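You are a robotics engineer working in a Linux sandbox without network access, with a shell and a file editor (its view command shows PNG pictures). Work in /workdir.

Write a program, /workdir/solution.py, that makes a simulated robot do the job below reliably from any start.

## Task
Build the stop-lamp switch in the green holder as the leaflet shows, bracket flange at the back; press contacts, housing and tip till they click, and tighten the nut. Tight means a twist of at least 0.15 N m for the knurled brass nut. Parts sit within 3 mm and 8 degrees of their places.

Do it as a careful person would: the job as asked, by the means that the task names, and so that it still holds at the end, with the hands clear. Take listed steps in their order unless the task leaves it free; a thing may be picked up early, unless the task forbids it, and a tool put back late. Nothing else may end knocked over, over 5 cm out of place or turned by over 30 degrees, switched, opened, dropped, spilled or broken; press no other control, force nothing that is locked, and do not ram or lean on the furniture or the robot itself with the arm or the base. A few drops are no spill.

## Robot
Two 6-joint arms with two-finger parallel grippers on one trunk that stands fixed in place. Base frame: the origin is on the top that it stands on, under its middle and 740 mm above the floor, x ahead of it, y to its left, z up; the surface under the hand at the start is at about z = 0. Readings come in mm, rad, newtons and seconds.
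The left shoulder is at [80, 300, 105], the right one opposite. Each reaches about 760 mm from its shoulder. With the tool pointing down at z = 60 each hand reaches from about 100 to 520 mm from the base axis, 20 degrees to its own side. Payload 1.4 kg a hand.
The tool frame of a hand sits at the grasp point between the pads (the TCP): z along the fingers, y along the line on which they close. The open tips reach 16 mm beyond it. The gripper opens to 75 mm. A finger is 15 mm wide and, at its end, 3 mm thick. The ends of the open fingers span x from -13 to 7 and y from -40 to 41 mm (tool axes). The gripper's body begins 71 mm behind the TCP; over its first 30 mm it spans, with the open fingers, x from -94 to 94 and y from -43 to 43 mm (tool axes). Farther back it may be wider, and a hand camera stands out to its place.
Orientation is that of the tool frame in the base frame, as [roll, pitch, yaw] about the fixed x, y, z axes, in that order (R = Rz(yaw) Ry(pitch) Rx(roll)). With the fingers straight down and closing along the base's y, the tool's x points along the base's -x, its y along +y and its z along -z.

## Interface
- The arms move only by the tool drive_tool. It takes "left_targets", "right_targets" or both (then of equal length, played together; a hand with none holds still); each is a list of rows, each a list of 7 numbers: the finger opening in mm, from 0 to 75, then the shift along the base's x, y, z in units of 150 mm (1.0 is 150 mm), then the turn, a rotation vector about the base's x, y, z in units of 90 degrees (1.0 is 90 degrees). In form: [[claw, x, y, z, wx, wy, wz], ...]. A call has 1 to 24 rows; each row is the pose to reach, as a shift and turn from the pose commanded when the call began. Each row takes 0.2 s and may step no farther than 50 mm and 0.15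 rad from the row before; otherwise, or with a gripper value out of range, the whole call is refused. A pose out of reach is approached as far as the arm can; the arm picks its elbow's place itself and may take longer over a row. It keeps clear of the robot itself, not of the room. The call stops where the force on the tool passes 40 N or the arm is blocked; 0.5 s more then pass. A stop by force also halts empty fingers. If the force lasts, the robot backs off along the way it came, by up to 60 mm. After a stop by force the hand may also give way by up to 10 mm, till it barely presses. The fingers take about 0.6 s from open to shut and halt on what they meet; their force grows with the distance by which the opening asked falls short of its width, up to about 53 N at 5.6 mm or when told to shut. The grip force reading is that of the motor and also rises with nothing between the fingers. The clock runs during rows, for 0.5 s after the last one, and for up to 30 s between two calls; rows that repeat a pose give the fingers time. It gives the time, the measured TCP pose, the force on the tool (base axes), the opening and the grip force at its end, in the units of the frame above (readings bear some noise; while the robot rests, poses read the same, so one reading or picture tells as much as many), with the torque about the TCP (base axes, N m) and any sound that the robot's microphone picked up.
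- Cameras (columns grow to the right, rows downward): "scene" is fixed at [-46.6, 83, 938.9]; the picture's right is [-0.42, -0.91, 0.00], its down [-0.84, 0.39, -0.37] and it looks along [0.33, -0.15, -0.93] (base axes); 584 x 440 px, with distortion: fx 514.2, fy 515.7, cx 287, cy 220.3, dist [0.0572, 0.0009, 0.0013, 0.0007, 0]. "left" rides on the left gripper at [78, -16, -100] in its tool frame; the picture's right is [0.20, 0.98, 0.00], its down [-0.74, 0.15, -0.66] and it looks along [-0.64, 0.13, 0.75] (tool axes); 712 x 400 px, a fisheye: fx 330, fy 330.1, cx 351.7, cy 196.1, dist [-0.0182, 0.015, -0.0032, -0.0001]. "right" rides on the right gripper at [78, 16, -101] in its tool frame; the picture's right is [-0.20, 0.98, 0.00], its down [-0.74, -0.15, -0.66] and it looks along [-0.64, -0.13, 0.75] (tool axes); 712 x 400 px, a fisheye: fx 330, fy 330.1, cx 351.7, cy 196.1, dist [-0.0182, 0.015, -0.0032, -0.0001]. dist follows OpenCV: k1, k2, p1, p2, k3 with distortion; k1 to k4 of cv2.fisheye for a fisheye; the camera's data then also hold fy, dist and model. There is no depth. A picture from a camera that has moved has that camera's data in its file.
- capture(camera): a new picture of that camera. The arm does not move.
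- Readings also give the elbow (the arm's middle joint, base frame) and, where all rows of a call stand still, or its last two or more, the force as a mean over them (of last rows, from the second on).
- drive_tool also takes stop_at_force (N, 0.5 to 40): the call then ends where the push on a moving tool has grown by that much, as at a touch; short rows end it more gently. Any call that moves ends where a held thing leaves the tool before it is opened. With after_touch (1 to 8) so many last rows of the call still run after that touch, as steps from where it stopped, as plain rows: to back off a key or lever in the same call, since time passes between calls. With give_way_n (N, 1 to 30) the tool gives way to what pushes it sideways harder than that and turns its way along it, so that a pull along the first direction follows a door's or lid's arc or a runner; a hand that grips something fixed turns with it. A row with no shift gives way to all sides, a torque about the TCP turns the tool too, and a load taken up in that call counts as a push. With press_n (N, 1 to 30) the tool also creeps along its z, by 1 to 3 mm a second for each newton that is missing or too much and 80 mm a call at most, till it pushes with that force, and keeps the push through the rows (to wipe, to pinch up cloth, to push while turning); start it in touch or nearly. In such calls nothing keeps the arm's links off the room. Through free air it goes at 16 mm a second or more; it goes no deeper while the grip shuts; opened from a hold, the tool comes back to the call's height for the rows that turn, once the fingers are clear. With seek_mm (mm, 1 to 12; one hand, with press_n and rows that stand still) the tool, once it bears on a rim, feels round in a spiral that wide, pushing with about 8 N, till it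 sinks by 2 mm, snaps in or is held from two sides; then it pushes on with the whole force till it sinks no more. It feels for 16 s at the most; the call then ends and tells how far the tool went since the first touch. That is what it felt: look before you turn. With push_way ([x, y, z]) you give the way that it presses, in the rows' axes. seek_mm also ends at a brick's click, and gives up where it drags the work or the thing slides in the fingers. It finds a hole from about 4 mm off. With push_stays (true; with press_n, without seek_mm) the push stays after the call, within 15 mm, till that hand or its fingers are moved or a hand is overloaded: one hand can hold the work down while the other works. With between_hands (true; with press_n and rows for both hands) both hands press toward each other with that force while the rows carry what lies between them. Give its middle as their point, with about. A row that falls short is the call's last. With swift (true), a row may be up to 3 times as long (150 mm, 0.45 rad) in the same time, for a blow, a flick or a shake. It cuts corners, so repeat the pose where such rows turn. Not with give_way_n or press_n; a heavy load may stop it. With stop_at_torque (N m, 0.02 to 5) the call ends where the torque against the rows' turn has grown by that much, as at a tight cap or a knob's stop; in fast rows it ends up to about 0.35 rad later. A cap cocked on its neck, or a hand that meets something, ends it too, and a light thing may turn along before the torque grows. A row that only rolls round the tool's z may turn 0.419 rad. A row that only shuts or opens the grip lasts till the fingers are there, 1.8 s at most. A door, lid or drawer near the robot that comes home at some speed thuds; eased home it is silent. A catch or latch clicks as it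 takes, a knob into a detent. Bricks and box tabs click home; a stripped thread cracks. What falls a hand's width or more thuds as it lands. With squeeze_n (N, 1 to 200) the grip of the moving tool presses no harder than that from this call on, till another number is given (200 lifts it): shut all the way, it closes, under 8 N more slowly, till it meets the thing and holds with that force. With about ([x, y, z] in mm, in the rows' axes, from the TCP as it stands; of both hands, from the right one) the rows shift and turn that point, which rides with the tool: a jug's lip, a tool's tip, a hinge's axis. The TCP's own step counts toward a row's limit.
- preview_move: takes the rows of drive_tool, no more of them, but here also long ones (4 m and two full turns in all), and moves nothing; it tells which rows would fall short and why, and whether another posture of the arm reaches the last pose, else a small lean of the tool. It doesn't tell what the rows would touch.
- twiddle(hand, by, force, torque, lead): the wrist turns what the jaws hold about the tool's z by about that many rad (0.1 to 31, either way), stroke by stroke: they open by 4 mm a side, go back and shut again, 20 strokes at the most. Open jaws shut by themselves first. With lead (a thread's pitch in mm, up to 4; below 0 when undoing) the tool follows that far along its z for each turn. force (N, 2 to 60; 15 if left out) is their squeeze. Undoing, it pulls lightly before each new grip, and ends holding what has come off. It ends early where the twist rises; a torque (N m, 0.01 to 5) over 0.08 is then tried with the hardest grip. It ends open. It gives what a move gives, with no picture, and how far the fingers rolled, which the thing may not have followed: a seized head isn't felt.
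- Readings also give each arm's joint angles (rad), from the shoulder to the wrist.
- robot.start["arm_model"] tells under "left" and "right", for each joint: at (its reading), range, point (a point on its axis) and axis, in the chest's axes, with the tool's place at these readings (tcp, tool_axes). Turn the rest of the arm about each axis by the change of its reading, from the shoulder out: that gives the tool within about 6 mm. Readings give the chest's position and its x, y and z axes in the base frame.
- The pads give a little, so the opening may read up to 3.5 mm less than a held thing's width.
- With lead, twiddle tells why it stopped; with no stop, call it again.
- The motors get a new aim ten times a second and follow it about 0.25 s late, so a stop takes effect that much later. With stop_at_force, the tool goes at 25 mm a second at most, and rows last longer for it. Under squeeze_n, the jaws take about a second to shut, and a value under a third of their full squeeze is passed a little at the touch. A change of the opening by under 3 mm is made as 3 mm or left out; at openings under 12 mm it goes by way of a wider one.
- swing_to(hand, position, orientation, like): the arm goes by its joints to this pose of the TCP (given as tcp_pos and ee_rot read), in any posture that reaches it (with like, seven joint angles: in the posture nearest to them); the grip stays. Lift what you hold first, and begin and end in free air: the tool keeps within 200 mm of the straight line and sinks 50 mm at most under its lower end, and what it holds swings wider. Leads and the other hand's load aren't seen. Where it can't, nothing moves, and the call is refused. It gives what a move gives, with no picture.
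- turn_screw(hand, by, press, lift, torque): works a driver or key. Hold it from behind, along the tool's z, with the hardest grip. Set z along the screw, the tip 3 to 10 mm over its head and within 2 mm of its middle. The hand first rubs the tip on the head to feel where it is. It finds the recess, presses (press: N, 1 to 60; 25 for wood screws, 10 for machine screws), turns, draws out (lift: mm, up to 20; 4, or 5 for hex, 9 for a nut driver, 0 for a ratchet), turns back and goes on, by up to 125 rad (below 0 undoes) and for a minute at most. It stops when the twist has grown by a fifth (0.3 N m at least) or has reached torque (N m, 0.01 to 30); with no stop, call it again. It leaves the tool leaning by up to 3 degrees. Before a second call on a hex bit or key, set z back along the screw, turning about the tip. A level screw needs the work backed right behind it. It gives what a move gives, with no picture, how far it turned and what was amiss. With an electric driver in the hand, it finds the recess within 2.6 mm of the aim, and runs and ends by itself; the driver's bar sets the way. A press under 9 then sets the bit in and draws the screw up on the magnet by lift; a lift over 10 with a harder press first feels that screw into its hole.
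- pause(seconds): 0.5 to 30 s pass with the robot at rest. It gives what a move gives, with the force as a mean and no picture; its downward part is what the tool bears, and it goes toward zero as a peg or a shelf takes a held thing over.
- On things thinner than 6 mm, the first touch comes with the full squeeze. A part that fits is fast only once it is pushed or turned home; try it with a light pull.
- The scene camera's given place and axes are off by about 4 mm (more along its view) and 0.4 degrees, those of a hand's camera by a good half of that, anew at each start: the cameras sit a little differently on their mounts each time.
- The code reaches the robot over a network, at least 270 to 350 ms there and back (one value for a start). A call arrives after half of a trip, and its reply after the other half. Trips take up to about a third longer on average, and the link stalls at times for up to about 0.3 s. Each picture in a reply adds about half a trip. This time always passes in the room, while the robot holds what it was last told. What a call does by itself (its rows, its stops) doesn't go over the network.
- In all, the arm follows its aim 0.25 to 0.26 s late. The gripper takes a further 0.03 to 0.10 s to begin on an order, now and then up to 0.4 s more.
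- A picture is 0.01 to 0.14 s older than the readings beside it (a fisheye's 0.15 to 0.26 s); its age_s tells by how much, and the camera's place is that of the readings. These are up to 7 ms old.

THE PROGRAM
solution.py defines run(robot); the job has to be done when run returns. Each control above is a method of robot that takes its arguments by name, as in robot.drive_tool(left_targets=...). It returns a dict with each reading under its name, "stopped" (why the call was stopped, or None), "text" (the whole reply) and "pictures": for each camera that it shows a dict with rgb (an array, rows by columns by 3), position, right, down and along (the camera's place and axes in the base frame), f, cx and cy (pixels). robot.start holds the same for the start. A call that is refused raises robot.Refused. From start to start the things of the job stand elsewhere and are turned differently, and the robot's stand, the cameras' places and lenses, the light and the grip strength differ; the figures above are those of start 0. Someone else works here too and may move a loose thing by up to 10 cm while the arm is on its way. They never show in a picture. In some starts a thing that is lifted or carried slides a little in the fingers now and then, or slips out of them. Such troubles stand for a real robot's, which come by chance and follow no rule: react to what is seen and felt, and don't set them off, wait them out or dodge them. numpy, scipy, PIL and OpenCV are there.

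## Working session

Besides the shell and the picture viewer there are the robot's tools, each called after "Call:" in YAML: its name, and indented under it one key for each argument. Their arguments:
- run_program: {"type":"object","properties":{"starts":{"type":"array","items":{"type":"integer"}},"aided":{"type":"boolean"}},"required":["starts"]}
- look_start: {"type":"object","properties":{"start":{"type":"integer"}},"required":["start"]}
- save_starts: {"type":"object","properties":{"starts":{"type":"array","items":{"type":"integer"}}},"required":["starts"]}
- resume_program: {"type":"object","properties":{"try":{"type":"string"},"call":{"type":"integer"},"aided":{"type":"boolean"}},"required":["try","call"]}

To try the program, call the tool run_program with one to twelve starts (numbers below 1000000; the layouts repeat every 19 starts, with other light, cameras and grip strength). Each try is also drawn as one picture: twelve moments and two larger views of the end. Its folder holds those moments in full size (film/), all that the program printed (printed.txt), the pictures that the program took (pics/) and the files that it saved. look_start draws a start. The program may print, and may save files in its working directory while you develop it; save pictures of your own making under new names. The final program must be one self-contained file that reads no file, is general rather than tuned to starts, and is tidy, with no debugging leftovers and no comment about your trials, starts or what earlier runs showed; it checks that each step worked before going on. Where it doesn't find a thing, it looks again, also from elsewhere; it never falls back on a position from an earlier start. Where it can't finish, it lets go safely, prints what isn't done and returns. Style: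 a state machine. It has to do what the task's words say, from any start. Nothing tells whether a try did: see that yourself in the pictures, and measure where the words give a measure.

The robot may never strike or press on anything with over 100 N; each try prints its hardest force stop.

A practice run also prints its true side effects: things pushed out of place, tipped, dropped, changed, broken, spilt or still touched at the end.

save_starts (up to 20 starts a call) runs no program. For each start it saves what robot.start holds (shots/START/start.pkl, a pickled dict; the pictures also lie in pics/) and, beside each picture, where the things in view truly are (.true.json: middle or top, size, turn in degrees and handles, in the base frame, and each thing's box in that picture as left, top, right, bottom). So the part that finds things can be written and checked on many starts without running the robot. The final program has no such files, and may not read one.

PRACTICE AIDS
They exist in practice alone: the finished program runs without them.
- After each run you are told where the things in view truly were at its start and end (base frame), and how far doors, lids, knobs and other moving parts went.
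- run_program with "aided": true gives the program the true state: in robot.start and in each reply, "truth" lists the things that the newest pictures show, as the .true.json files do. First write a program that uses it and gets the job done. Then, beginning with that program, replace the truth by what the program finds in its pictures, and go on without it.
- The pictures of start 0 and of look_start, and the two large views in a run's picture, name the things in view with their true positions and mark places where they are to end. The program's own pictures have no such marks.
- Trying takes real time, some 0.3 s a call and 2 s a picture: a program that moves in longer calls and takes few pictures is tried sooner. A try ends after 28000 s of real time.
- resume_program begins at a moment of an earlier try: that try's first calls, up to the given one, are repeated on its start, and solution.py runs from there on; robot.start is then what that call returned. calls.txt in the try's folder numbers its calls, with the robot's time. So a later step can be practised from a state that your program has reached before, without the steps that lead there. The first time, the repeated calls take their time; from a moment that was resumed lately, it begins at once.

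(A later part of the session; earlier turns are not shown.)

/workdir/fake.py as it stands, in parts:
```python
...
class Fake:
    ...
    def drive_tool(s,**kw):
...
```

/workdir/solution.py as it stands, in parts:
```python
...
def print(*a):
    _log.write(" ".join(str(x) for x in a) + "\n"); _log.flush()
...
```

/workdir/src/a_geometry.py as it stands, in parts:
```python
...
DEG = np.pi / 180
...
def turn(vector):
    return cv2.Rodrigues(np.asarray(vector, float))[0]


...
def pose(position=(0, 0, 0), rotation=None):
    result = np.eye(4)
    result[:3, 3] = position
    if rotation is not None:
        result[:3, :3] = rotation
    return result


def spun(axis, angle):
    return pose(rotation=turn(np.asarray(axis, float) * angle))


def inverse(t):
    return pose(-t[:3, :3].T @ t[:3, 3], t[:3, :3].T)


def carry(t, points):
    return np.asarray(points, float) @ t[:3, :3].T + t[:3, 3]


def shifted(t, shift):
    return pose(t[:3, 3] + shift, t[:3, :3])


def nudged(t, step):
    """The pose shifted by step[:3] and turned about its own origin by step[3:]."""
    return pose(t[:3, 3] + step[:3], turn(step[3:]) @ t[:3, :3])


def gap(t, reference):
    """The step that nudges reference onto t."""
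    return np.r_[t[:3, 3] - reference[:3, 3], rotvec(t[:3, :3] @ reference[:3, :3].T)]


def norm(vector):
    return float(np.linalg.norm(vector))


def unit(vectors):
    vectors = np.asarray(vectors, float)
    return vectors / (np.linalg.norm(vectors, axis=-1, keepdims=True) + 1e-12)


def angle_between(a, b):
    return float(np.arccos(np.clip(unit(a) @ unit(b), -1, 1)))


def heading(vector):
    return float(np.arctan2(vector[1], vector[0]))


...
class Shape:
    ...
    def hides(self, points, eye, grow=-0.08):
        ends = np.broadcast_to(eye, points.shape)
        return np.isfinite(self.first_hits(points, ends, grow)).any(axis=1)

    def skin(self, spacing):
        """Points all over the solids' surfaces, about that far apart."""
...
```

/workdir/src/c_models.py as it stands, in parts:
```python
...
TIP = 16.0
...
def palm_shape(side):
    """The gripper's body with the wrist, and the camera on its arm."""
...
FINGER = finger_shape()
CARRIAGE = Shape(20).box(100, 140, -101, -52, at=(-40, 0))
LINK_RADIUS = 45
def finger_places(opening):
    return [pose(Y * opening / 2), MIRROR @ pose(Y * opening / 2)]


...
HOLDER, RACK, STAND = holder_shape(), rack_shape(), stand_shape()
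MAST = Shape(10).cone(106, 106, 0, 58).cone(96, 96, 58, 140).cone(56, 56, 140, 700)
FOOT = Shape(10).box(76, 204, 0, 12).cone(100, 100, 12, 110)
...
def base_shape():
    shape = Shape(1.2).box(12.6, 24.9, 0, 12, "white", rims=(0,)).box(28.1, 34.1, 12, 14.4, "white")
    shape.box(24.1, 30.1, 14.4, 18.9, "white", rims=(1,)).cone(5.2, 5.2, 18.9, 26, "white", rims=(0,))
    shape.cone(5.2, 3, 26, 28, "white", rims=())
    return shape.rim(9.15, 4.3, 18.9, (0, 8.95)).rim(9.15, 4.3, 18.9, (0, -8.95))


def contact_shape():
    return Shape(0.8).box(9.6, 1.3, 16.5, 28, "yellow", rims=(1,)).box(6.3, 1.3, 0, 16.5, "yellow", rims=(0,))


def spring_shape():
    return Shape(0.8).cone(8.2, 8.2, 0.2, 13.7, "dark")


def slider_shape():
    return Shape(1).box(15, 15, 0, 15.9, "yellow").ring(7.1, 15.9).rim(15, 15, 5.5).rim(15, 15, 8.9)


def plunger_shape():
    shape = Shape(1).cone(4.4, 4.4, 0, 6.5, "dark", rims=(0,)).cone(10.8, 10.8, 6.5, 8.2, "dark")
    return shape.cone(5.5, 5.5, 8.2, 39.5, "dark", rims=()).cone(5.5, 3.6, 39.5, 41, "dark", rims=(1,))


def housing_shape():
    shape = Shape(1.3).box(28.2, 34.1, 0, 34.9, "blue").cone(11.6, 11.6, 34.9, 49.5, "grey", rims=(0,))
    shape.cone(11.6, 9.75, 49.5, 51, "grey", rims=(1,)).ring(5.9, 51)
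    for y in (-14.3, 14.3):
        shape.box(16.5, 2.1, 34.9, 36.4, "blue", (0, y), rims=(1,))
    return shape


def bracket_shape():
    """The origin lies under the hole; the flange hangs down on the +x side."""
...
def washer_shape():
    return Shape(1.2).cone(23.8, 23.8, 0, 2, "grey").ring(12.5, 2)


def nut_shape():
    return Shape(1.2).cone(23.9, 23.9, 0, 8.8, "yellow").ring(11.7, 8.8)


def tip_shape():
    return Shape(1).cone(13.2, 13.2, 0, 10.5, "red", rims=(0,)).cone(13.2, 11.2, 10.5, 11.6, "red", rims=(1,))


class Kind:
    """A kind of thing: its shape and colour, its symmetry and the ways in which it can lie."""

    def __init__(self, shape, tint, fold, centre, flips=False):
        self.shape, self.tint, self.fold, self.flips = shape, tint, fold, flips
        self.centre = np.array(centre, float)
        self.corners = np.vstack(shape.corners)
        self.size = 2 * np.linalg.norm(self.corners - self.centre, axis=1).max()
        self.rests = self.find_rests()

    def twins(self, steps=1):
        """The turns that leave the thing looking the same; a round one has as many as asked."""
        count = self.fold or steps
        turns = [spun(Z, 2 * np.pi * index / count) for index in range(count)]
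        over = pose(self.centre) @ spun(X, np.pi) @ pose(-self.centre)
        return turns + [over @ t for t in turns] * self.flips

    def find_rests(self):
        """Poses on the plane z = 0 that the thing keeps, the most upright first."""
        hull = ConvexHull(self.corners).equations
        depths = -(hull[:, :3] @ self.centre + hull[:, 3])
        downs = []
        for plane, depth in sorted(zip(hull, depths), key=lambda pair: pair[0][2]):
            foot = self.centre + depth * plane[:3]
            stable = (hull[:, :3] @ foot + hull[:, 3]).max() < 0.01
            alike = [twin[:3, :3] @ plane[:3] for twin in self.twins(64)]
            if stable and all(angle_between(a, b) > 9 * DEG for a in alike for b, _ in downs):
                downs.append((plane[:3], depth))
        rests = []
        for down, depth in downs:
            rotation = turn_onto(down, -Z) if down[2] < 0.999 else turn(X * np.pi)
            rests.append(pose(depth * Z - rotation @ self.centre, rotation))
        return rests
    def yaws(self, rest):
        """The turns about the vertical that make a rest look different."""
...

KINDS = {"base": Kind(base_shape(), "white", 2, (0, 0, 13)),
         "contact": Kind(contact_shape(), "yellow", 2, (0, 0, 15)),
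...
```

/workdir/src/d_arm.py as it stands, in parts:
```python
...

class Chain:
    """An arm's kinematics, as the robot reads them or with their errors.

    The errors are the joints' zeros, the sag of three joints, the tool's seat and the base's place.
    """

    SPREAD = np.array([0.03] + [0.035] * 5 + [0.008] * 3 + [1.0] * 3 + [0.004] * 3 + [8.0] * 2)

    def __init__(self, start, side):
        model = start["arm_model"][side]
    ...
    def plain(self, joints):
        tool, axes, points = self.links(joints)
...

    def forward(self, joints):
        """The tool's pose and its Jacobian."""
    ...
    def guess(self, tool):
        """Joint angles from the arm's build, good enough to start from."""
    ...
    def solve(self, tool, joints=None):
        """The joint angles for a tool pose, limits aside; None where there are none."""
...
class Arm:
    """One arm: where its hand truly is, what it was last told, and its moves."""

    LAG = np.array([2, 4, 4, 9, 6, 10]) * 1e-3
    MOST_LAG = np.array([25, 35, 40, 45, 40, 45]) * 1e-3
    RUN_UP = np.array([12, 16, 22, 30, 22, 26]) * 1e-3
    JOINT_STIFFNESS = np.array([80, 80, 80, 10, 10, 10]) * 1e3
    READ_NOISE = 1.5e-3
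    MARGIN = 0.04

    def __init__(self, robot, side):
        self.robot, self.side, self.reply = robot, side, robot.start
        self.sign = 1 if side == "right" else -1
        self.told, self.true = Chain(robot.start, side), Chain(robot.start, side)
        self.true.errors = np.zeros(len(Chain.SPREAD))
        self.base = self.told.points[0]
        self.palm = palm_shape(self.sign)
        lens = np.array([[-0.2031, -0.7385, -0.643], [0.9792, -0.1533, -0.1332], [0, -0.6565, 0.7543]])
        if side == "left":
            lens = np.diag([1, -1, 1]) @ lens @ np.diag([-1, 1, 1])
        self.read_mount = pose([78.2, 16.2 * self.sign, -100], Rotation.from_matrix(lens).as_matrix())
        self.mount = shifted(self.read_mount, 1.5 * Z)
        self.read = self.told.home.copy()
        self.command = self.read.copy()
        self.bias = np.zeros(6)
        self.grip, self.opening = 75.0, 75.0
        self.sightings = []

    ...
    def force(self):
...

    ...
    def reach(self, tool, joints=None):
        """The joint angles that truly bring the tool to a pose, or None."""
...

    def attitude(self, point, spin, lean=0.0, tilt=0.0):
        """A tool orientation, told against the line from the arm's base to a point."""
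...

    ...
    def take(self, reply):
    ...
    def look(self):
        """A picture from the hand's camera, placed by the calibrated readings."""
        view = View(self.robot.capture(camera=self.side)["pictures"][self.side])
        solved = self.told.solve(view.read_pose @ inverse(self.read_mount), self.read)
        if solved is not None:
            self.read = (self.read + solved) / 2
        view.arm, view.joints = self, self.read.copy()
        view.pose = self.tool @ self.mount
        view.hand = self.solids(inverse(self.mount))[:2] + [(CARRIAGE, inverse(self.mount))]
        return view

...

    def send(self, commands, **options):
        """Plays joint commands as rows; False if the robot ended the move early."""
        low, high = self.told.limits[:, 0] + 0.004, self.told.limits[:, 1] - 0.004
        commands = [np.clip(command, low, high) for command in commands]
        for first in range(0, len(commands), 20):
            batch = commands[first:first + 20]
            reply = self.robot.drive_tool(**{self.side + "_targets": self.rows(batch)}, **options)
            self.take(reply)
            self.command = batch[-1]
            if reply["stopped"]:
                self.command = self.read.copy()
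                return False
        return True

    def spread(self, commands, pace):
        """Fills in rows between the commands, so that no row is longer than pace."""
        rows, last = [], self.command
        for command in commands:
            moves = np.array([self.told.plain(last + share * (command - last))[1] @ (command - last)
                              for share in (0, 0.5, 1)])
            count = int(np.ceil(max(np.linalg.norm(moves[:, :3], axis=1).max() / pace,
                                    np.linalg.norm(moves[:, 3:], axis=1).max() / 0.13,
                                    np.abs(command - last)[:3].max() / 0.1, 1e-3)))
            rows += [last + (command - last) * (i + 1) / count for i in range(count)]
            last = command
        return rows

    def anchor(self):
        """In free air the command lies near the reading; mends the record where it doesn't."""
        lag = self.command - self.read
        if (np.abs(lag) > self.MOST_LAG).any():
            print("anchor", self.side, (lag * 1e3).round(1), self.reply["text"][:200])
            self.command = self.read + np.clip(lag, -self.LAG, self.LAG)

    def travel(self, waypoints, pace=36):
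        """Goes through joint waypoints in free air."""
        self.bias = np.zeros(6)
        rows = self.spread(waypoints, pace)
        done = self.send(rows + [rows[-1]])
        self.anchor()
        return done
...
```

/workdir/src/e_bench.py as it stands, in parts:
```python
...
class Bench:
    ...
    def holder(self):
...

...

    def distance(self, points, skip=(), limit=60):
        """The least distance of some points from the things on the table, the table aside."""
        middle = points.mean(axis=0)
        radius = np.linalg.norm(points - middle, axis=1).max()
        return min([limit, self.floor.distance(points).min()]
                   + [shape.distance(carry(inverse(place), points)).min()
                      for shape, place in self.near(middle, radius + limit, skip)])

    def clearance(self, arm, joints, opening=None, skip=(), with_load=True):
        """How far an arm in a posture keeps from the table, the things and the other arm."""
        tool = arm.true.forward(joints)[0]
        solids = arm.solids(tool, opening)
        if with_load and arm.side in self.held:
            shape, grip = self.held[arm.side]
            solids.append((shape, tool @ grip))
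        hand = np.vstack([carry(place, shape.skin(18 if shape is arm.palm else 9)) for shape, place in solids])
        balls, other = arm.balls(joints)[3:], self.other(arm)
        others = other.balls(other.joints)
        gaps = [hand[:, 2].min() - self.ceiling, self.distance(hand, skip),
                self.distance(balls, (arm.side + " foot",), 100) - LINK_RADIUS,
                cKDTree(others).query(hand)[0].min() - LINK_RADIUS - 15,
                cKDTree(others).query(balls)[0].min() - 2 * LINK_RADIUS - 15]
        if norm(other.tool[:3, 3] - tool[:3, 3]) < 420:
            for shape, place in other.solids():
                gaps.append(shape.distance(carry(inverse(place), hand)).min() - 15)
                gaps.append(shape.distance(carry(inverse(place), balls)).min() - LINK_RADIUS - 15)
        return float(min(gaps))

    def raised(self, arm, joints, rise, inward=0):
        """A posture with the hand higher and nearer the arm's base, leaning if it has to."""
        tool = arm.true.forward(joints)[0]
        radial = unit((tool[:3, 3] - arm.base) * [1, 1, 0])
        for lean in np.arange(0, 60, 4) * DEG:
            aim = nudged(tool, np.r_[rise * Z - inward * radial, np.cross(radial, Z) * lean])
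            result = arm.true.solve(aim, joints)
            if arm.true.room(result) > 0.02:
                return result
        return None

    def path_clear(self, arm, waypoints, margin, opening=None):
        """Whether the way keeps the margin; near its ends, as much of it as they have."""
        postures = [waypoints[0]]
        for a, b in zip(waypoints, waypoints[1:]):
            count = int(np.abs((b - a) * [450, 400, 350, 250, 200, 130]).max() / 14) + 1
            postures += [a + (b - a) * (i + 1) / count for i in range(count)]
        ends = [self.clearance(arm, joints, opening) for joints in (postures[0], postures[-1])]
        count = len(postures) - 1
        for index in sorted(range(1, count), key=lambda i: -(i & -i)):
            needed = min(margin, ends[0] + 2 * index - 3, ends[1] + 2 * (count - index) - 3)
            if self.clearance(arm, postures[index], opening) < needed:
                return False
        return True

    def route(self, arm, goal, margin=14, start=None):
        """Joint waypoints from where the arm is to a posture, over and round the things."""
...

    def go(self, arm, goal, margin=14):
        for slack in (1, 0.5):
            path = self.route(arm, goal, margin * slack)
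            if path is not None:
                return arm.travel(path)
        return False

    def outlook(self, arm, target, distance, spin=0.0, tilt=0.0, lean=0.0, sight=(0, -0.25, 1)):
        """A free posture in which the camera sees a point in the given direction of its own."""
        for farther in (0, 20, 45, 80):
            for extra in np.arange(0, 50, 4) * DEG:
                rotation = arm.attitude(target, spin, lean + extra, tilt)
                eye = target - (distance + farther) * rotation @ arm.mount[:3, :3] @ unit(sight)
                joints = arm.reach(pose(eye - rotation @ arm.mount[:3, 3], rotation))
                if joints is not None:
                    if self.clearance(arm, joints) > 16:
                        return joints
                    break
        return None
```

```bash
cd /workdir && python3 - <<'E'
s=open('/workdir/src/d_arm.py').read()
s=s.replace('''    LAG = np.array([2, 4, 4, 9, 6, 10]) * 1e-3
    MOST_LAG = np.array([25, 35, 40, 45, 40, 45]) * 1e-3
    RUN_UP = np.array([12, 16, 22, 30, 22, 26]) * 1e-3
    JOINT_STIFFNESS = np.array([80, 80, 80, 10, 10, 10]) * 1e3
''','''    FRICTION = np.array([2, 3.5, 5, 5.5, 8.5, 8]) * 1e-3
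    MOST_LAG = np.array([25, 35, 40, 45, 40, 45]) * 1e-3
    JOINT_STIFFNESS = np.array([300, 420, 280, 15, 15, 15]) * 1e3
''')
s=s.replace('''        self.bias = np.zeros(6)
        self.grip, self.opening''','''        self.bias, self.way = np.zeros(6), np.zeros(6)
        self.grip, self.opening''')
s=s.replace('''        solved = self.told.solve(view.read_pose @ inverse(self.read_mount), self.read)
        if solved is not None:
            self.read = (self.read + solved) / 2
''','')
s=s.replace("self.read_mount = pose([78.2, 16.2 * self.sign, -100], Rotation.from_matrix(lens).as_matrix())\n        self.mount = shifted(self.read_mount, 1.5 * Z)","self.mount = pose([78.2, 16.2 * self.sign, -98.5], Rotation.from_matrix(lens).as_matrix())")
a=s.index('    def send(self, commands')
s=s[:a]+'''    def send(self, commands, **options):
        """Plays joint commands as rows; raises Stopped if the robot ends the move early."""
        low, high = self.told.limits[:, 0] + 0.004, self.told.limits[:, 1] - 0.004
        commands = [np.clip(command, low, high) for command in commands]
        for first in range(0, len(commands), 22):
            batch = commands[first:first + 22]
            reply = self.take(self.robot.drive_tool(**{self.side + "_targets": self.rows(batch)}, **options))
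            self.command = batch[-1]
            if reply["stopped"]:
                self.forget_command()
                raise Stopped(reply["stopped"])

    def forget_command(self):
        self.command, self.way = self.read.copy(), np.zeros(6)

    def spread(self, commands, pace):
        """Fills in rows between the commands, so that no row is longer than pace."""
        rows, last = [], self.command
        for command in commands:
            moves = np.array([self.told.plain(last + share * (command - last))[1] @ (command - last)
                              for share in (0, 0.5, 1)])
            count = int(np.ceil(max(np.linalg.norm(moves[:, :3], axis=1).max() / pace,
                                    np.linalg.norm(moves[:, 3:], axis=1).max() / 0.13,
                                    np.abs(command - last)[:3].max() / 0.1, 1e-3)))
            rows += [last + (command - last) * (i + 1) / count for i in range(count)]
            last = command
        return rows

    def travel(self, waypoints, pace=36):
        """Goes through joint waypoints in free air."""
        self.bias = np.zeros(6)
        for a, b in zip([self.command] + waypoints, waypoints):
            self.way = np.where(np.abs(b - a) > 2 * self.FRICTION, np.sign(b - a), self.way)
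        rows = self.spread(waypoints, pace)
        self.send(rows + [rows[-1]])
        if (np.abs(self.command - self.read) > self.MOST_LAG).any():
            print("anchor", self.side, ((self.command - self.read) * 1e3).round(1), self.reply["text"][-300:])
            self.forget_command()

    def line(self, tool, stride, start=None):
        """Joint waypoints along the straight line to a pose, as far as it is within reach."""
        waypoints = [self.joints if start is None else start]
        origin = self.true.forward(waypoints[0])[0]
        step = gap(tool, origin)
        count = int(np.ceil(max(norm(step[:3]) / stride, norm(step[3:]) / 0.1, 1e-3)))
        for index in range(count):
            joints = self.true.solve(nudged(origin, step * (index + 1) / count), waypoints[-1])
            if self.true.room(joints) < 0:
                break
            waypoints.append(joints)
        return waypoints

    def follow(self, waypoints):
        """Moves by the waypoints' steps, leading each joint across its friction where it turns."""
        rows, lead, mark = [], self.command - waypoints[0], waypoints[0]
        for joints in waypoints[1:]:
            moved = np.abs(joints - mark) > 1.2e-3
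            way = np.where(moved, np.sign(joints - mark), self.way)
            lead = lead + (way - self.way) * self.FRICTION
            self.way, mark = way, np.where(moved, joints, mark)
            rows.append(mark + lead)
        if rows:
            rows = self.spread(rows, 45)
            self.send(rows + [rows[-1]])

    def glide(self, tool, stride=4):
        """Goes straight to a pose near by."""
        self.follow(self.line(tool, stride))

    def miss(self, tool, point):
        """How far a point that rides with the tool is from where a tool pose would put it."""
        return carry(tool, point) - carry(self.tool, point)

    def trim(self, tool, point=TIP * Z, tolerance=0.25, depth=0.7):
        """Works off what friction left of a move; each joint ends on the side that it came from."""
        for _ in range(5):
            miss, twist = self.miss(tool, point), gap(tool, self.tool)[3:]
            if abs(miss[2]) > depth or norm(twist) > 0.014:
                goal = self.true.solve(tool, self.joints)
                if goal is None:
                    break
                change = goal - self.joints
            elif norm(miss[:2]) > tolerance:
                now, jacobian = self.true.forward(self.joints)
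                slopes = jacobian[:3, 3:5] + np.cross(jacobian[3:, 3:5].T, now[:3, :3] @ point).T
                change = np.r_[0, 0, 0, np.linalg.solve(slopes[:2].T @ slopes[:2] + 900 * np.eye(2),
                                                        slopes[:2].T @ miss[:2]), 0]
            else:
                break
            change = np.where(np.abs(change) > 5e-4, change, 0).clip(-0.03, 0.03)
            self.way = np.where(self.way == 0, np.sign(change), self.way)
            back = -self.way * (change * self.way < 0) * (2 * self.FRICTION + 4e-3)
            shares = (1, 1, 0.5, 0.2, 0, 0) if back.any() else (0, 0)
            self.send([self.command + change + share * back for share in shares])
        return norm(self.miss(tool, point)[:2])

    def load(self, force):
        """How far the command must lead the joints for the tool to push with a force."""
        return self.true.forward(self.joints)[1][:3].T @ force / self.JOINT_STIFFNESS

    def set_grip(self, opening, **options):
        self.grip = float(np.clip(opening, 0, 75))
        self.send([self.command] * 3, **options)
'''
s=s.replace('''class Chain:
''','''class Stopped(Exception):
    """The robot ended a move early."""


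class Chain:
''',1)
open('/workdir/src/d_arm.py','w').write(s)

s=open('/workdir/src/e_bench.py').read()
a=s.index('    def distance(self, points, skip=(), limit=60):');b=s.index('    def raised(self')
s=s[:a]+'''    def distance(self, points, skip=(), limit=60):
        """The least distance of some points from the known things."""
        middle = points.mean(axis=0)
        radius = np.linalg.norm(points - middle, axis=1).max()
        return min([limit] + [shape.distance(carry(inverse(place), points)).min()
                              for shape, place in self.near(middle, radius + limit, skip)])

    def room(self, points, skip=(), limit=60):
        """The least distance of some points from all that stands on the table."""
        return min(self.distance(points, skip, limit), self.floor.distance(points).min())

    def finger_gap(self, tool, opening, skip=(), things=None):
        """How far the fingers keep from the table and the known things, finely measured."""
        fingers = [tool @ place for place in finger_places(opening)]
        points = np.vstack([carry(place, FINGER_SKIN) for place in fingers])
        gaps = [12, points[:, 2].min()] if things is None else [12]
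        for shape, place in self.near(tool[:3, 3], 75 + opening / 2, skip) if things is None else things:
            gaps.append(shape.distance(carry(inverse(place), points)).min())
            if gaps[-1] < 6 and shape not in (MAST, FOOT):
                gaps += [FINGER.distance(carry(inverse(finger) @ place, shape.skin(2))).min() for finger in fingers]
        return float(min(gaps))

    def body_gap(self, arm, joints, skip=()):
        """How far the palm, the camera and the links keep from the table and the things."""
        palm = carry(arm.true.forward(joints)[0], arm.palm.skin(18))
        balls = arm.balls(joints)[3:]
        return float(min(palm[:, 2].min(), self.room(palm, skip),
                         self.room(balls, (arm.side + " foot",), 100) - LINK_RADIUS))

    def arm_gap(self, arm, joints, other_joints=None):
        """How far one arm keeps from the other, less the distance that the robot itself wants."""
        other = self.other(arm)
        other_joints = other.joints if other_joints is None else other_joints
        gaps = [cKDTree(other.balls(other_joints)).query(arm.balls(joints))[0].min() - 2 * LINK_RADIUS]
        for a, p, b, q in ((arm, joints, other, other_joints), (other, other_joints, arm, joints)):
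            hand = np.vstack([carry(place, shape.skin(18)) for shape, place in a.solids(a.true.forward(p)[0])])
            gaps.append(cKDTree(b.balls(q)).query(hand)[0].min() - LINK_RADIUS)
            tool = b.true.forward(q)[0]
            if a is arm and np.linalg.norm(hand - tool[:3, 3], axis=1).min() < 220:
                gaps += [shape.distance(carry(inverse(place), hand)).min() for shape, place in b.solids(tool)]
        return float(min(gaps)) - 12

    def clearance(self, arm, joints):
        """How far an arm in a posture, with its load, keeps from everything."""
        tool = arm.true.forward(joints)[0]
        solids = arm.solids(tool, max(arm.opening, arm.grip))[:2]
        if arm.side in self.held:
            shape, seat = self.held[arm.side]
            solids.append((shape, tool @ seat))
        points = np.vstack([carry(place, shape.skin(7)) for shape, place in solids])
        return min(points[:, 2].min() - self.ceiling, self.room(points), self.body_gap(arm, joints),
                   self.arm_gap(arm, joints))

'''+s[b:]
s=s.replace("def path_clear(self, arm, waypoints, margin, opening=None):","def path_clear(self, arm, waypoints, margin):").replace("self.clearance(arm, joints, opening)","self.clearance(arm, joints)").replace("self.clearance(arm, postures[index], opening)","self.clearance(arm, postures[index])")
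a=s.index('    def go(self, arm, goal');b=s.index('    def outlook(self')
s=s[:a]+'''    def go(self, arm, goal, margin=14):
        """Takes an arm to a posture, after the other arm has made room if it must."""
        path = None if self.arm_gap(arm, goal) < 5 else self.route(arm, goal, margin)
        other = self.other(arm)
        if path is None and np.abs(other.joints - self.parking(other)).max() > 0.15:
            aside = self.route(other, self.parking(other), 8)
            if aside is not None:
                other.travel(aside)
                path = self.route(arm, goal, margin)
        if path is None:
            path = self.route(arm, goal, 4)
        if path is not None:
            arm.travel(path)
        return path is not None

    def parking(self, arm):
        point = arm.base * [1, 1, 0] + [190, 70 * (arm is self.left), 125]
        return arm.reach(pose(point, arm.attitude(point, 0)))

'''+s[b:]
open('/workdir/src/e_bench.py','w').write(s)

s=open('/workdir/src/c_models.py').read()
s=s.replace("CARRIAGE = Shape","FINGER_SKIN = np.vstack([FINGER.skin(2)[FINGER.skin(2)[:, 2] > -4], FINGER.skin(6)])\nCARRIAGE = Shape")
a=s.index('class Kind:');b=s.index('    def twins(self')
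s=s[:a]+'''class Kind:
    """A kind of thing: its shape, colour and symmetry, how it can lie and how it can be held.

    A pinch is a closing axis, the width along it and the points, best first, to close on.
    """

    def __init__(self, shape, tint, fold, centre, pinches=(), flips=False):
        self.shape, self.tint, self.fold, self.flips = shape, tint, fold, flips
        self.centre = np.array(centre, float)
        self.corners = np.vstack(shape.corners)
        self.size = 2 * np.linalg.norm(self.corners - self.centre, axis=1).max()
        self.rests = self.find_rests()
        self.grips = [Grip(axis, width, point, pitch, depth, 0.4 * rank + cost)
                      for axis, width, points in pinches for rank, point in enumerate(points)
                      for depth, cost in ((4.5, 0), (2.5, 0.4), (0.9, 1.5))
                      for pitch in np.arange(-24, 24) * 7.5 * DEG]

    def variants(self, place):
        """The poses that are the same as this one to the eye."""
        if self.fold == 0 and abs(place[2, 2]) < 0.9:
            level = place[:3, :3].T @ np.cross(Z, place[:3, 2])
            return [place @ spun(Z, heading(level)) @ twin for twin in self.twins(2)]
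        return [place @ twin for twin in self.twins(24)]

'''+s[b:]
s=s.replace('''class Kind:''','''class Grip:
    """A pose of the tool in a part's frame, with the fingertips some depth beyond a point."""

    def __init__(self, axis, width, point, pitch, depth, cost):
        along = turn(axis * pitch) @ -Z
        axes = np.c_[np.cross(axis, along), axis, along]
        self.pose = pose(point + (depth - TIP) * along - 0.8 * axes[:, 0], axes)
        self.width, self.cost, self.point = width, cost, np.array(point, float)


class Kind:''',1)
a=s.index('KINDS = {')
s=s[:a]+'''BRACKET_POINTS = [(15, 0, 1), (17, 0, -2), (9, 0, 1)]
KINDS = {
    "base": Kind(base_shape(), "white", 2, (0, 0, 13), [(X, 28.1, [(0, 0, 13.5)]), (Y, 34.1, [(0, 0, 13.5)])]),
    "contact": Kind(contact_shape(), "yellow", 2, (0, 0, 15), [(Y, 1.3, [(0, 0, 24.5)]), (X, 9.6, [(0, 0, 24)])]),
    "spring": Kind(spring_shape(), "dark", 0, (0, 0, 6.95), [(X, 8.2, [(0, 0, 10), (0, 0, 7)])], flips=True),
    "slider": Kind(slider_shape(), "yellow", 4, (0, 0, 8), [(X, 15, [(0, 0, 11), (0, 0, 8)])]),
    "plunger": Kind(plunger_shape(), "dark", 0, (0, 0, 20), [(X, 5.5, [(0, 0, 31), (0, 0, 25)])]),
    "housing": Kind(housing_shape(), "blue", 2, (0, 0, 22), [(X, 28.2, [(0, 0, 25)]), (Y, 34.1, [(0, 0, 25)])]),
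    "bracket": Kind(bracket_shape(), "yellow", 1, (8.3, 0, -3.4), [(Y, 26, BRACKET_POINTS), (-Y, 26, BRACKET_POINTS)]),
    "washer": Kind(washer_shape(), "grey", 0, (0, 0, 1), [(X, 23.8, [(0, 0, 1)])], flips=True),
    "nut": Kind(nut_shape(), "yellow", 0, (0, 0, 4.4), [(X, 23.9, [(0, 0, 6), (0, 0, 4.4)])], flips=True),
    "tip": Kind(tip_shape(), "red", 0, (0, 0, 6), [(X, 13.2, [(0, 0, 7.5), (0, 0, 6)])]),
    "rack": Kind(RACK, "grey", 1, (0, 0, 10)),
    "stand": Kind(STAND, "grey", 1, (0, 0, 5))}
'''
open('/workdir/src/c_models.py','w').write(s)
E
cat > src/g_plan.py <<'E'


# ---------------------------------------------------------------------------- choosing grips

FINGER_ENDS = np.vstack([carry(place, FINGER.corners[0]) for place in finger_places(0)])


class Hold:
    """One grip on a part at one place: where the tool is then and what that costs."""

    def __init__(self, index, grip, place, cost):
        self.index, self.grip, self.place, self.cost = index, grip, place, cost
        self.tool = place @ grip.pose
        self.checked, self.opening, self.drop = False, grip.width + 8, 0.0


class Site:
    """A place where a part is taken or left: its pose, the lift above it and how far it may fall."""

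    def __init__(self, variants, lift, drop=0.0, taking=False, lean_cost=1.0):
        self.variants, self.lift, self.drop = variants, lift, drop
        self.taking, self.lean_cost = taking, lean_cost


def holds_at(arm, kind, site):
    """For each grip, the ways of holding at a site that pass the quick tests, cheapest first."""
    poses = np.array([grip.pose for grip in kind.grips])
    result = {}
    for place in site.variants:
        tools = place @ poses
        ends = (tools[:, 2, :3] @ FINGER_ENDS.T).min(axis=1) + tools[:, 2, 3]
        widths = np.array([grip.width for grip in kind.grips])
        ends = ends - np.abs(tools[:, 2, 1]) * (widths / 2 + 2) + site.drop
        rooms = {}
        for index in np.flatnonzero((tools[:, 2, 2] < -0.48) & (np.abs(tools[:, 2, 1]) < 0.5) & (ends > -0.3)):
            tool = tools[index]
            key = tuple(tool[:3, :2].round(3).ravel())
            if key not in rooms:
                rooms[key] = min(arm.true.room(arm.true.guess(shifted(tool, lift * Z)) - arm.true.errors[:6])
                                 for lift in (0, site.lift))
            if rooms[key] > 0.01:
                lean = np.arccos(min(1, -tool[2, 2])) / (25 * DEG)
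                cost = site.lean_cost * lean ** 2 + 6 * max(0, 0.16 - rooms[key]) + 2 * abs(tool[2, 1])
                result.setdefault(index, []).append(Hold(index, kind.grips[index], place, cost))
    return {index: sorted(holds, key=lambda hold: hold.cost) for index, holds in result.items()}


def check_hold(bench, arm, name, kind, site, hold):
    """Adds to a hold's cost what tight room costs there; infinite if the hand doesn't fit."""
    hold.checked = True
    width, skip = hold.grip.width, (name,)
    postures = [arm.reach(shifted(hold.tool, lift * Z)) for lift in (0, site.lift / 2, site.lift)]
    if any(joints is None for joints in postures):
        hold.cost = np.inf
        return
    body = min(bench.body_gap(arm, joints, skip) for joints in postures)
    if body < 3 or bench.finger_gap(hold.tool, width + 1.5, things=[(kind.shape, hold.place)]) < 0:
        hold.cost = np.inf
        return
    best = np.inf
    for spare, drop in itertools.product((9, 6, 4.5) if site.taking else (5, 3.6),
                                         np.linspace(0, site.drop, 4) if site.drop else (0,)):
        extra = 0.25 * ((9 if site.taking else 5) - spare) + 0.2 * drop
        if extra >= best:
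            continue
        tool = shifted(hold.tool, drop * Z)
        near = min(bench.finger_gap(tool, opening, skip) for opening in (width, width + spare))
        flat = kind.rests[0][2, 3] < 0.1 and carry(hold.place, kind.corners)[:, 2].ptp() < 3
        if near < (-0.3 if flat else 0.4):
            continue
        aside = min(bench.finger_gap(shifted(tool, lift * Z), width + spare, skip) for lift in (3, 8, 16))
        tips = np.vstack([carry(tool @ place, FINGER.skin(7)) for place in finger_places(width + spare)])
        unknown = bench.floor.distance(tips).min()
        if aside > 0.4 and unknown > -3:
            extra += 0.4 * max(0, 1.5 - near) + 0.6 * max(0, 4 - aside) + 0.5 * max(0, 5 - unknown)
            if extra < best:
                best, hold.opening, hold.drop = extra, width + spare, drop
    hold.cost += best + 0.15 * max(0, 15 - body)


def cheapest_move(bench, arm, name, kind, source, targets, most=np.inf):
    """The cheapest pair of holds, with the same grip, at the source and at one of the targets."""
    takes = holds_at(arm, kind, source)
    pairs = []
    for site, extra, leaves in targets:
        pairs += [(site, extra + kind.grips[index].cost, takes[index], leaves[index])
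                  for index in takes if index in leaves]
    for _ in range(1500):
        if not pairs:
            break
        site, extra, starts, ends = min(pairs, key=lambda p: p[1] + p[2][0].cost + p[3][0].cost)
        cost = extra + starts[0].cost + ends[0].cost
        if not cost < most:
            break
        if starts[0].checked and ends[0].checked:
            return cost, starts[0], ends[0]
        where, holds = (site, ends) if not ends[0].checked else (source, starts)
        check_hold(bench, arm, name, kind, where, holds[0])
        holds.sort(key=lambda hold: hold.cost)
    return None


def free_spot(bench, name, kind):
    """A bare place on the table where the right hand has the most freedom."""
    wanted = bench.right.base * [1, 1, 0] + 235 * unit((bench.holder[:3, 3] - bench.right.base) * [1, 1, 0])
    spots = [wanted + [x, y, 0] for x in range(-110, 150, 12) for y in range(-130, 170, 12)]

    def cost(spot):
        radius = norm((spot - bench.right.base)[:2])
        room = bench.room(np.array([spot + 3 * Z]), (name,), 90) - kind.size / 2
        return 3 * max(0, 55 - room) + 0.6 * abs(radius - 255) + 0.15 * norm(spot - bench.holder[:3, 3])

    return min(spots, key=cost)


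def stopovers(bench, name, kind, seat_holds):
    """Poses on the table from which the part gets to its seat, each with what is left to do."""
    spot, arm = free_spot(bench, name, kind), bench.right
    sites = []
    for rest in kind.rests:
        if steadiness(kind, rest) < 0.2:
            continue
        for yaw in kind.yaws(rest)[::2]:
            site = Site(kind.variants(pose(spot, turn(Z * yaw)) @ rest), 30, drop=1.0)
            sites.append([site, np.inf, holds_at(arm, kind, site)])
    ahead = {index: holds[0].cost for index, holds in seat_holds.items() if np.isfinite(holds[0].cost)}
    for _ in range(4):
        for entry in sites:
            costs = [holds[0].cost + kind.grips[index].cost + ahead[index]
                     for index, holds in entry[2].items() if index in ahead]
            entry[1] = min([entry[1]] + [STOPOVER_COST + cost for cost in costs])
        ahead = {}
        for _, left, holds in sites:
            for index in holds:
                ahead[index] = min(ahead.get(index, np.inf), left + holds[index][0].cost)
    return [entry for entry in sites if np.isfinite(entry[1])]


STOPOVER_COST = 5.0


def steadiness(kind, rest):
    """The tilt that a resting part takes without falling over; a round one may roll."""
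    corners = carry(rest, kind.corners)
    feet = corners[corners[:, 2] < 0.25][:, :2]
    if kind.fold == 0 and abs(rest[2, 2]) < 0.5:
        return np.ptp(feet, axis=0).max() / kind.size
    margin = cv2.pointPolygonTest(cv2.convexHull(np.float32(feet)), (0.0, 0.0), True)
    return margin / carry(rest, kind.centre)[2]


def watch_posture(bench, shape, place, busy):
    """A posture in which the left camera sees a part and the holder from the side."""
    arm, target = bench.left, carry(place, np.vstack(shape.corners).mean(axis=0))
    right_eye = (bench.right.true.forward(busy[0])[0] @ bench.right.mount)[:3, 3]
    covers = bench.right.solids(bench.right.true.forward(busy[0])[0]) + bench.near(target, 200)
    lowest = carry(place, shape.skin(3))
    lowest = lowest[lowest[:, 2] < lowest[:, 2].min() + 14]
    marks = carry(bench.holder, HOLDER.points[HOLDER.points[:, 2] > 7][::12]) + 0.5 * Z

    def merit(eye):
        shares = []
        for points in (lowest, marks):
            hidden = np.zeros(len(points), bool)
            for thing, at in covers:
                hidden |= thing.hides(carry(inverse(at), points), carry(inverse(at), eye), -0.3)
            shares.append(1 - hidden.mean())
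        across = np.sin(angle_between(eye - target, right_eye - target))
        return shares[0] * min(1, 2 * shares[1]) * across * (200 / norm(eye - target)) ** 0.7

    def fits(joints):
        camera = inverse(arm.true.forward(joints)[0] @ arm.mount)
        seen = unit(carry(camera, [target, bench.holder[:3, 3]]))
        framed = (np.abs(seen[:, 0]) < 0.62) & (seen[:, 1] > -0.4) & (seen[:, 1] < -0.1 + 0.6 * np.abs(seen[:, 0]))
        return (framed.all() and (seen[:, 2] > 0).all() and bench.clearance(arm, joints) > 10
                and min(bench.arm_gap(arm, joints, other) for other in busy) > 14)

    toward = heading(arm.base - target)
    eyes = [target + distance * np.array([np.cos(toward + a) * np.cos(e), np.sin(toward + a) * np.cos(e), np.sin(e)])
            for distance in (175, 225) for a in np.arange(-75, 46, 15) * DEG for e in np.array([16, 26, 36, 46]) * DEG]
    staying = merit((arm.tool @ arm.mount)[:3, 3]) if fits(arm.joints) else 0
    for value, eye in sorted(((merit(eye), eye) for eye in eyes), key=lambda e: -e[0]):
        if staying > 0.8 * value:
            break
        for lean, spin in itertools.product(np.arange(10, 71, 12) * DEG, np.array([0, -35, 35, -70, 70, -100, 100]) * DEG):
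            rotation = arm.attitude(eye, spin, lean)
            sight = (rotation @ arm.mount[:3, :3]).T @ unit(target - eye)
            if sight[2] > 0.7 and sight[1] < 0.3:
                joints = arm.reach(pose(eye - rotation @ arm.mount[:3, 3], rotation))
                if joints is not None and fits(joints):
                    return joints
    return arm.joints if staying else None
E
sed -i 's/carry(hold.place, kind.corners)\[:, 2\].ptp() < 3/np.ptp(carry(hold.place, kind.corners)[:, 2]) < 3/; s/flat = kind.rests\[0\]\[2, 3\] < 0.1 and /flat = /' src/g_plan.py; git -C /workdir init -q 2>/dev/null; mv src/g_setup.py src/h_setup.py; python3 - <<'E'
from dev import *
for k,K in KINDS.items(): print(k,len(K.grips),[(round(np.degrees(np.arccos(r[2,2]))),round(float(steadiness(K,r)),2)) for r in K.rests])
print(len(FINGER_SKIN),len(FINGER.skin(7)),len(palm_shape(1).skin(18)))
E
```

```text
base 288 [(0, 0.48), (57, 0.55), (69, 0.32), (90, 0.06), (90, 0.07), (114, 0.04), (139, 0.43), (146, 0.38), (180, 0.1)]
contact 288 [(0, 0.04), (84, 0.14), (90, 7.12), (180, 0.05)]
spring 288 [(0, 0.6), (90, 0.86)]
slider 288 [(0, 0.94), (90, 1.0), (180, 0.95)]
plunger 288 [(0, 0.11), (95, 0.67), (180, 0.08)]
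housing 288 [(0, 0.64), (90, 0.76), (90, 0.91), (127, -0.0), (180, 0.16)]
bracket 864 [(34, 1.36), (90, 0.42), (90, 0.56), (90, 0.42), (180, 1.8)]
washer 144 [(0, 11.67), (90, 0.21)]
nut 288 [(0, 2.66), (90, 0.39)]
tip 288 [(0, 1.08), (90, 0.61), (132, 0.07), (180, 0.98)]
rack 0 [(0, 2.25), (116, 0.24), (116, 0.24), (180, 1.23)]
stand 0 [(0, 4.67), (113, 0.43), (118, 0.43), (145, 0.18), (168, 0.08), (168, 0.08)]
644 207 226
```

```bash
cd /workdir && ls && wc -l src/*.py && cat build.sh
```

```text
__pycache__
build.sh
cal1.pkl
cal1.py
cal2.py
cal3.py
cal4.py
cal5.py
dev.py
exp
fake.py
finger.pkl
kin.py
pics
runs
sheet.py
shots
solution.py
src
start0
t.py
tools.py
v
views.pkl
  215 src/a_geometry.py
  319 src/b_vision.py
  208 src/c_models.py
  327 src/d_arm.py
  237 src/e_bench.py
  172 src/f_find.py
  192 src/g_plan.py
   70 src/h_setup.py
 1740 total
#!/bin/bash
# build.sh [exp file]: concatenates src into solution.py, plus an optional development tail
cd /workdir; cat src/*.py "$@" > solution.py; python3 -m py_compile solution.py && rm -rf __pycache__/solution*
```

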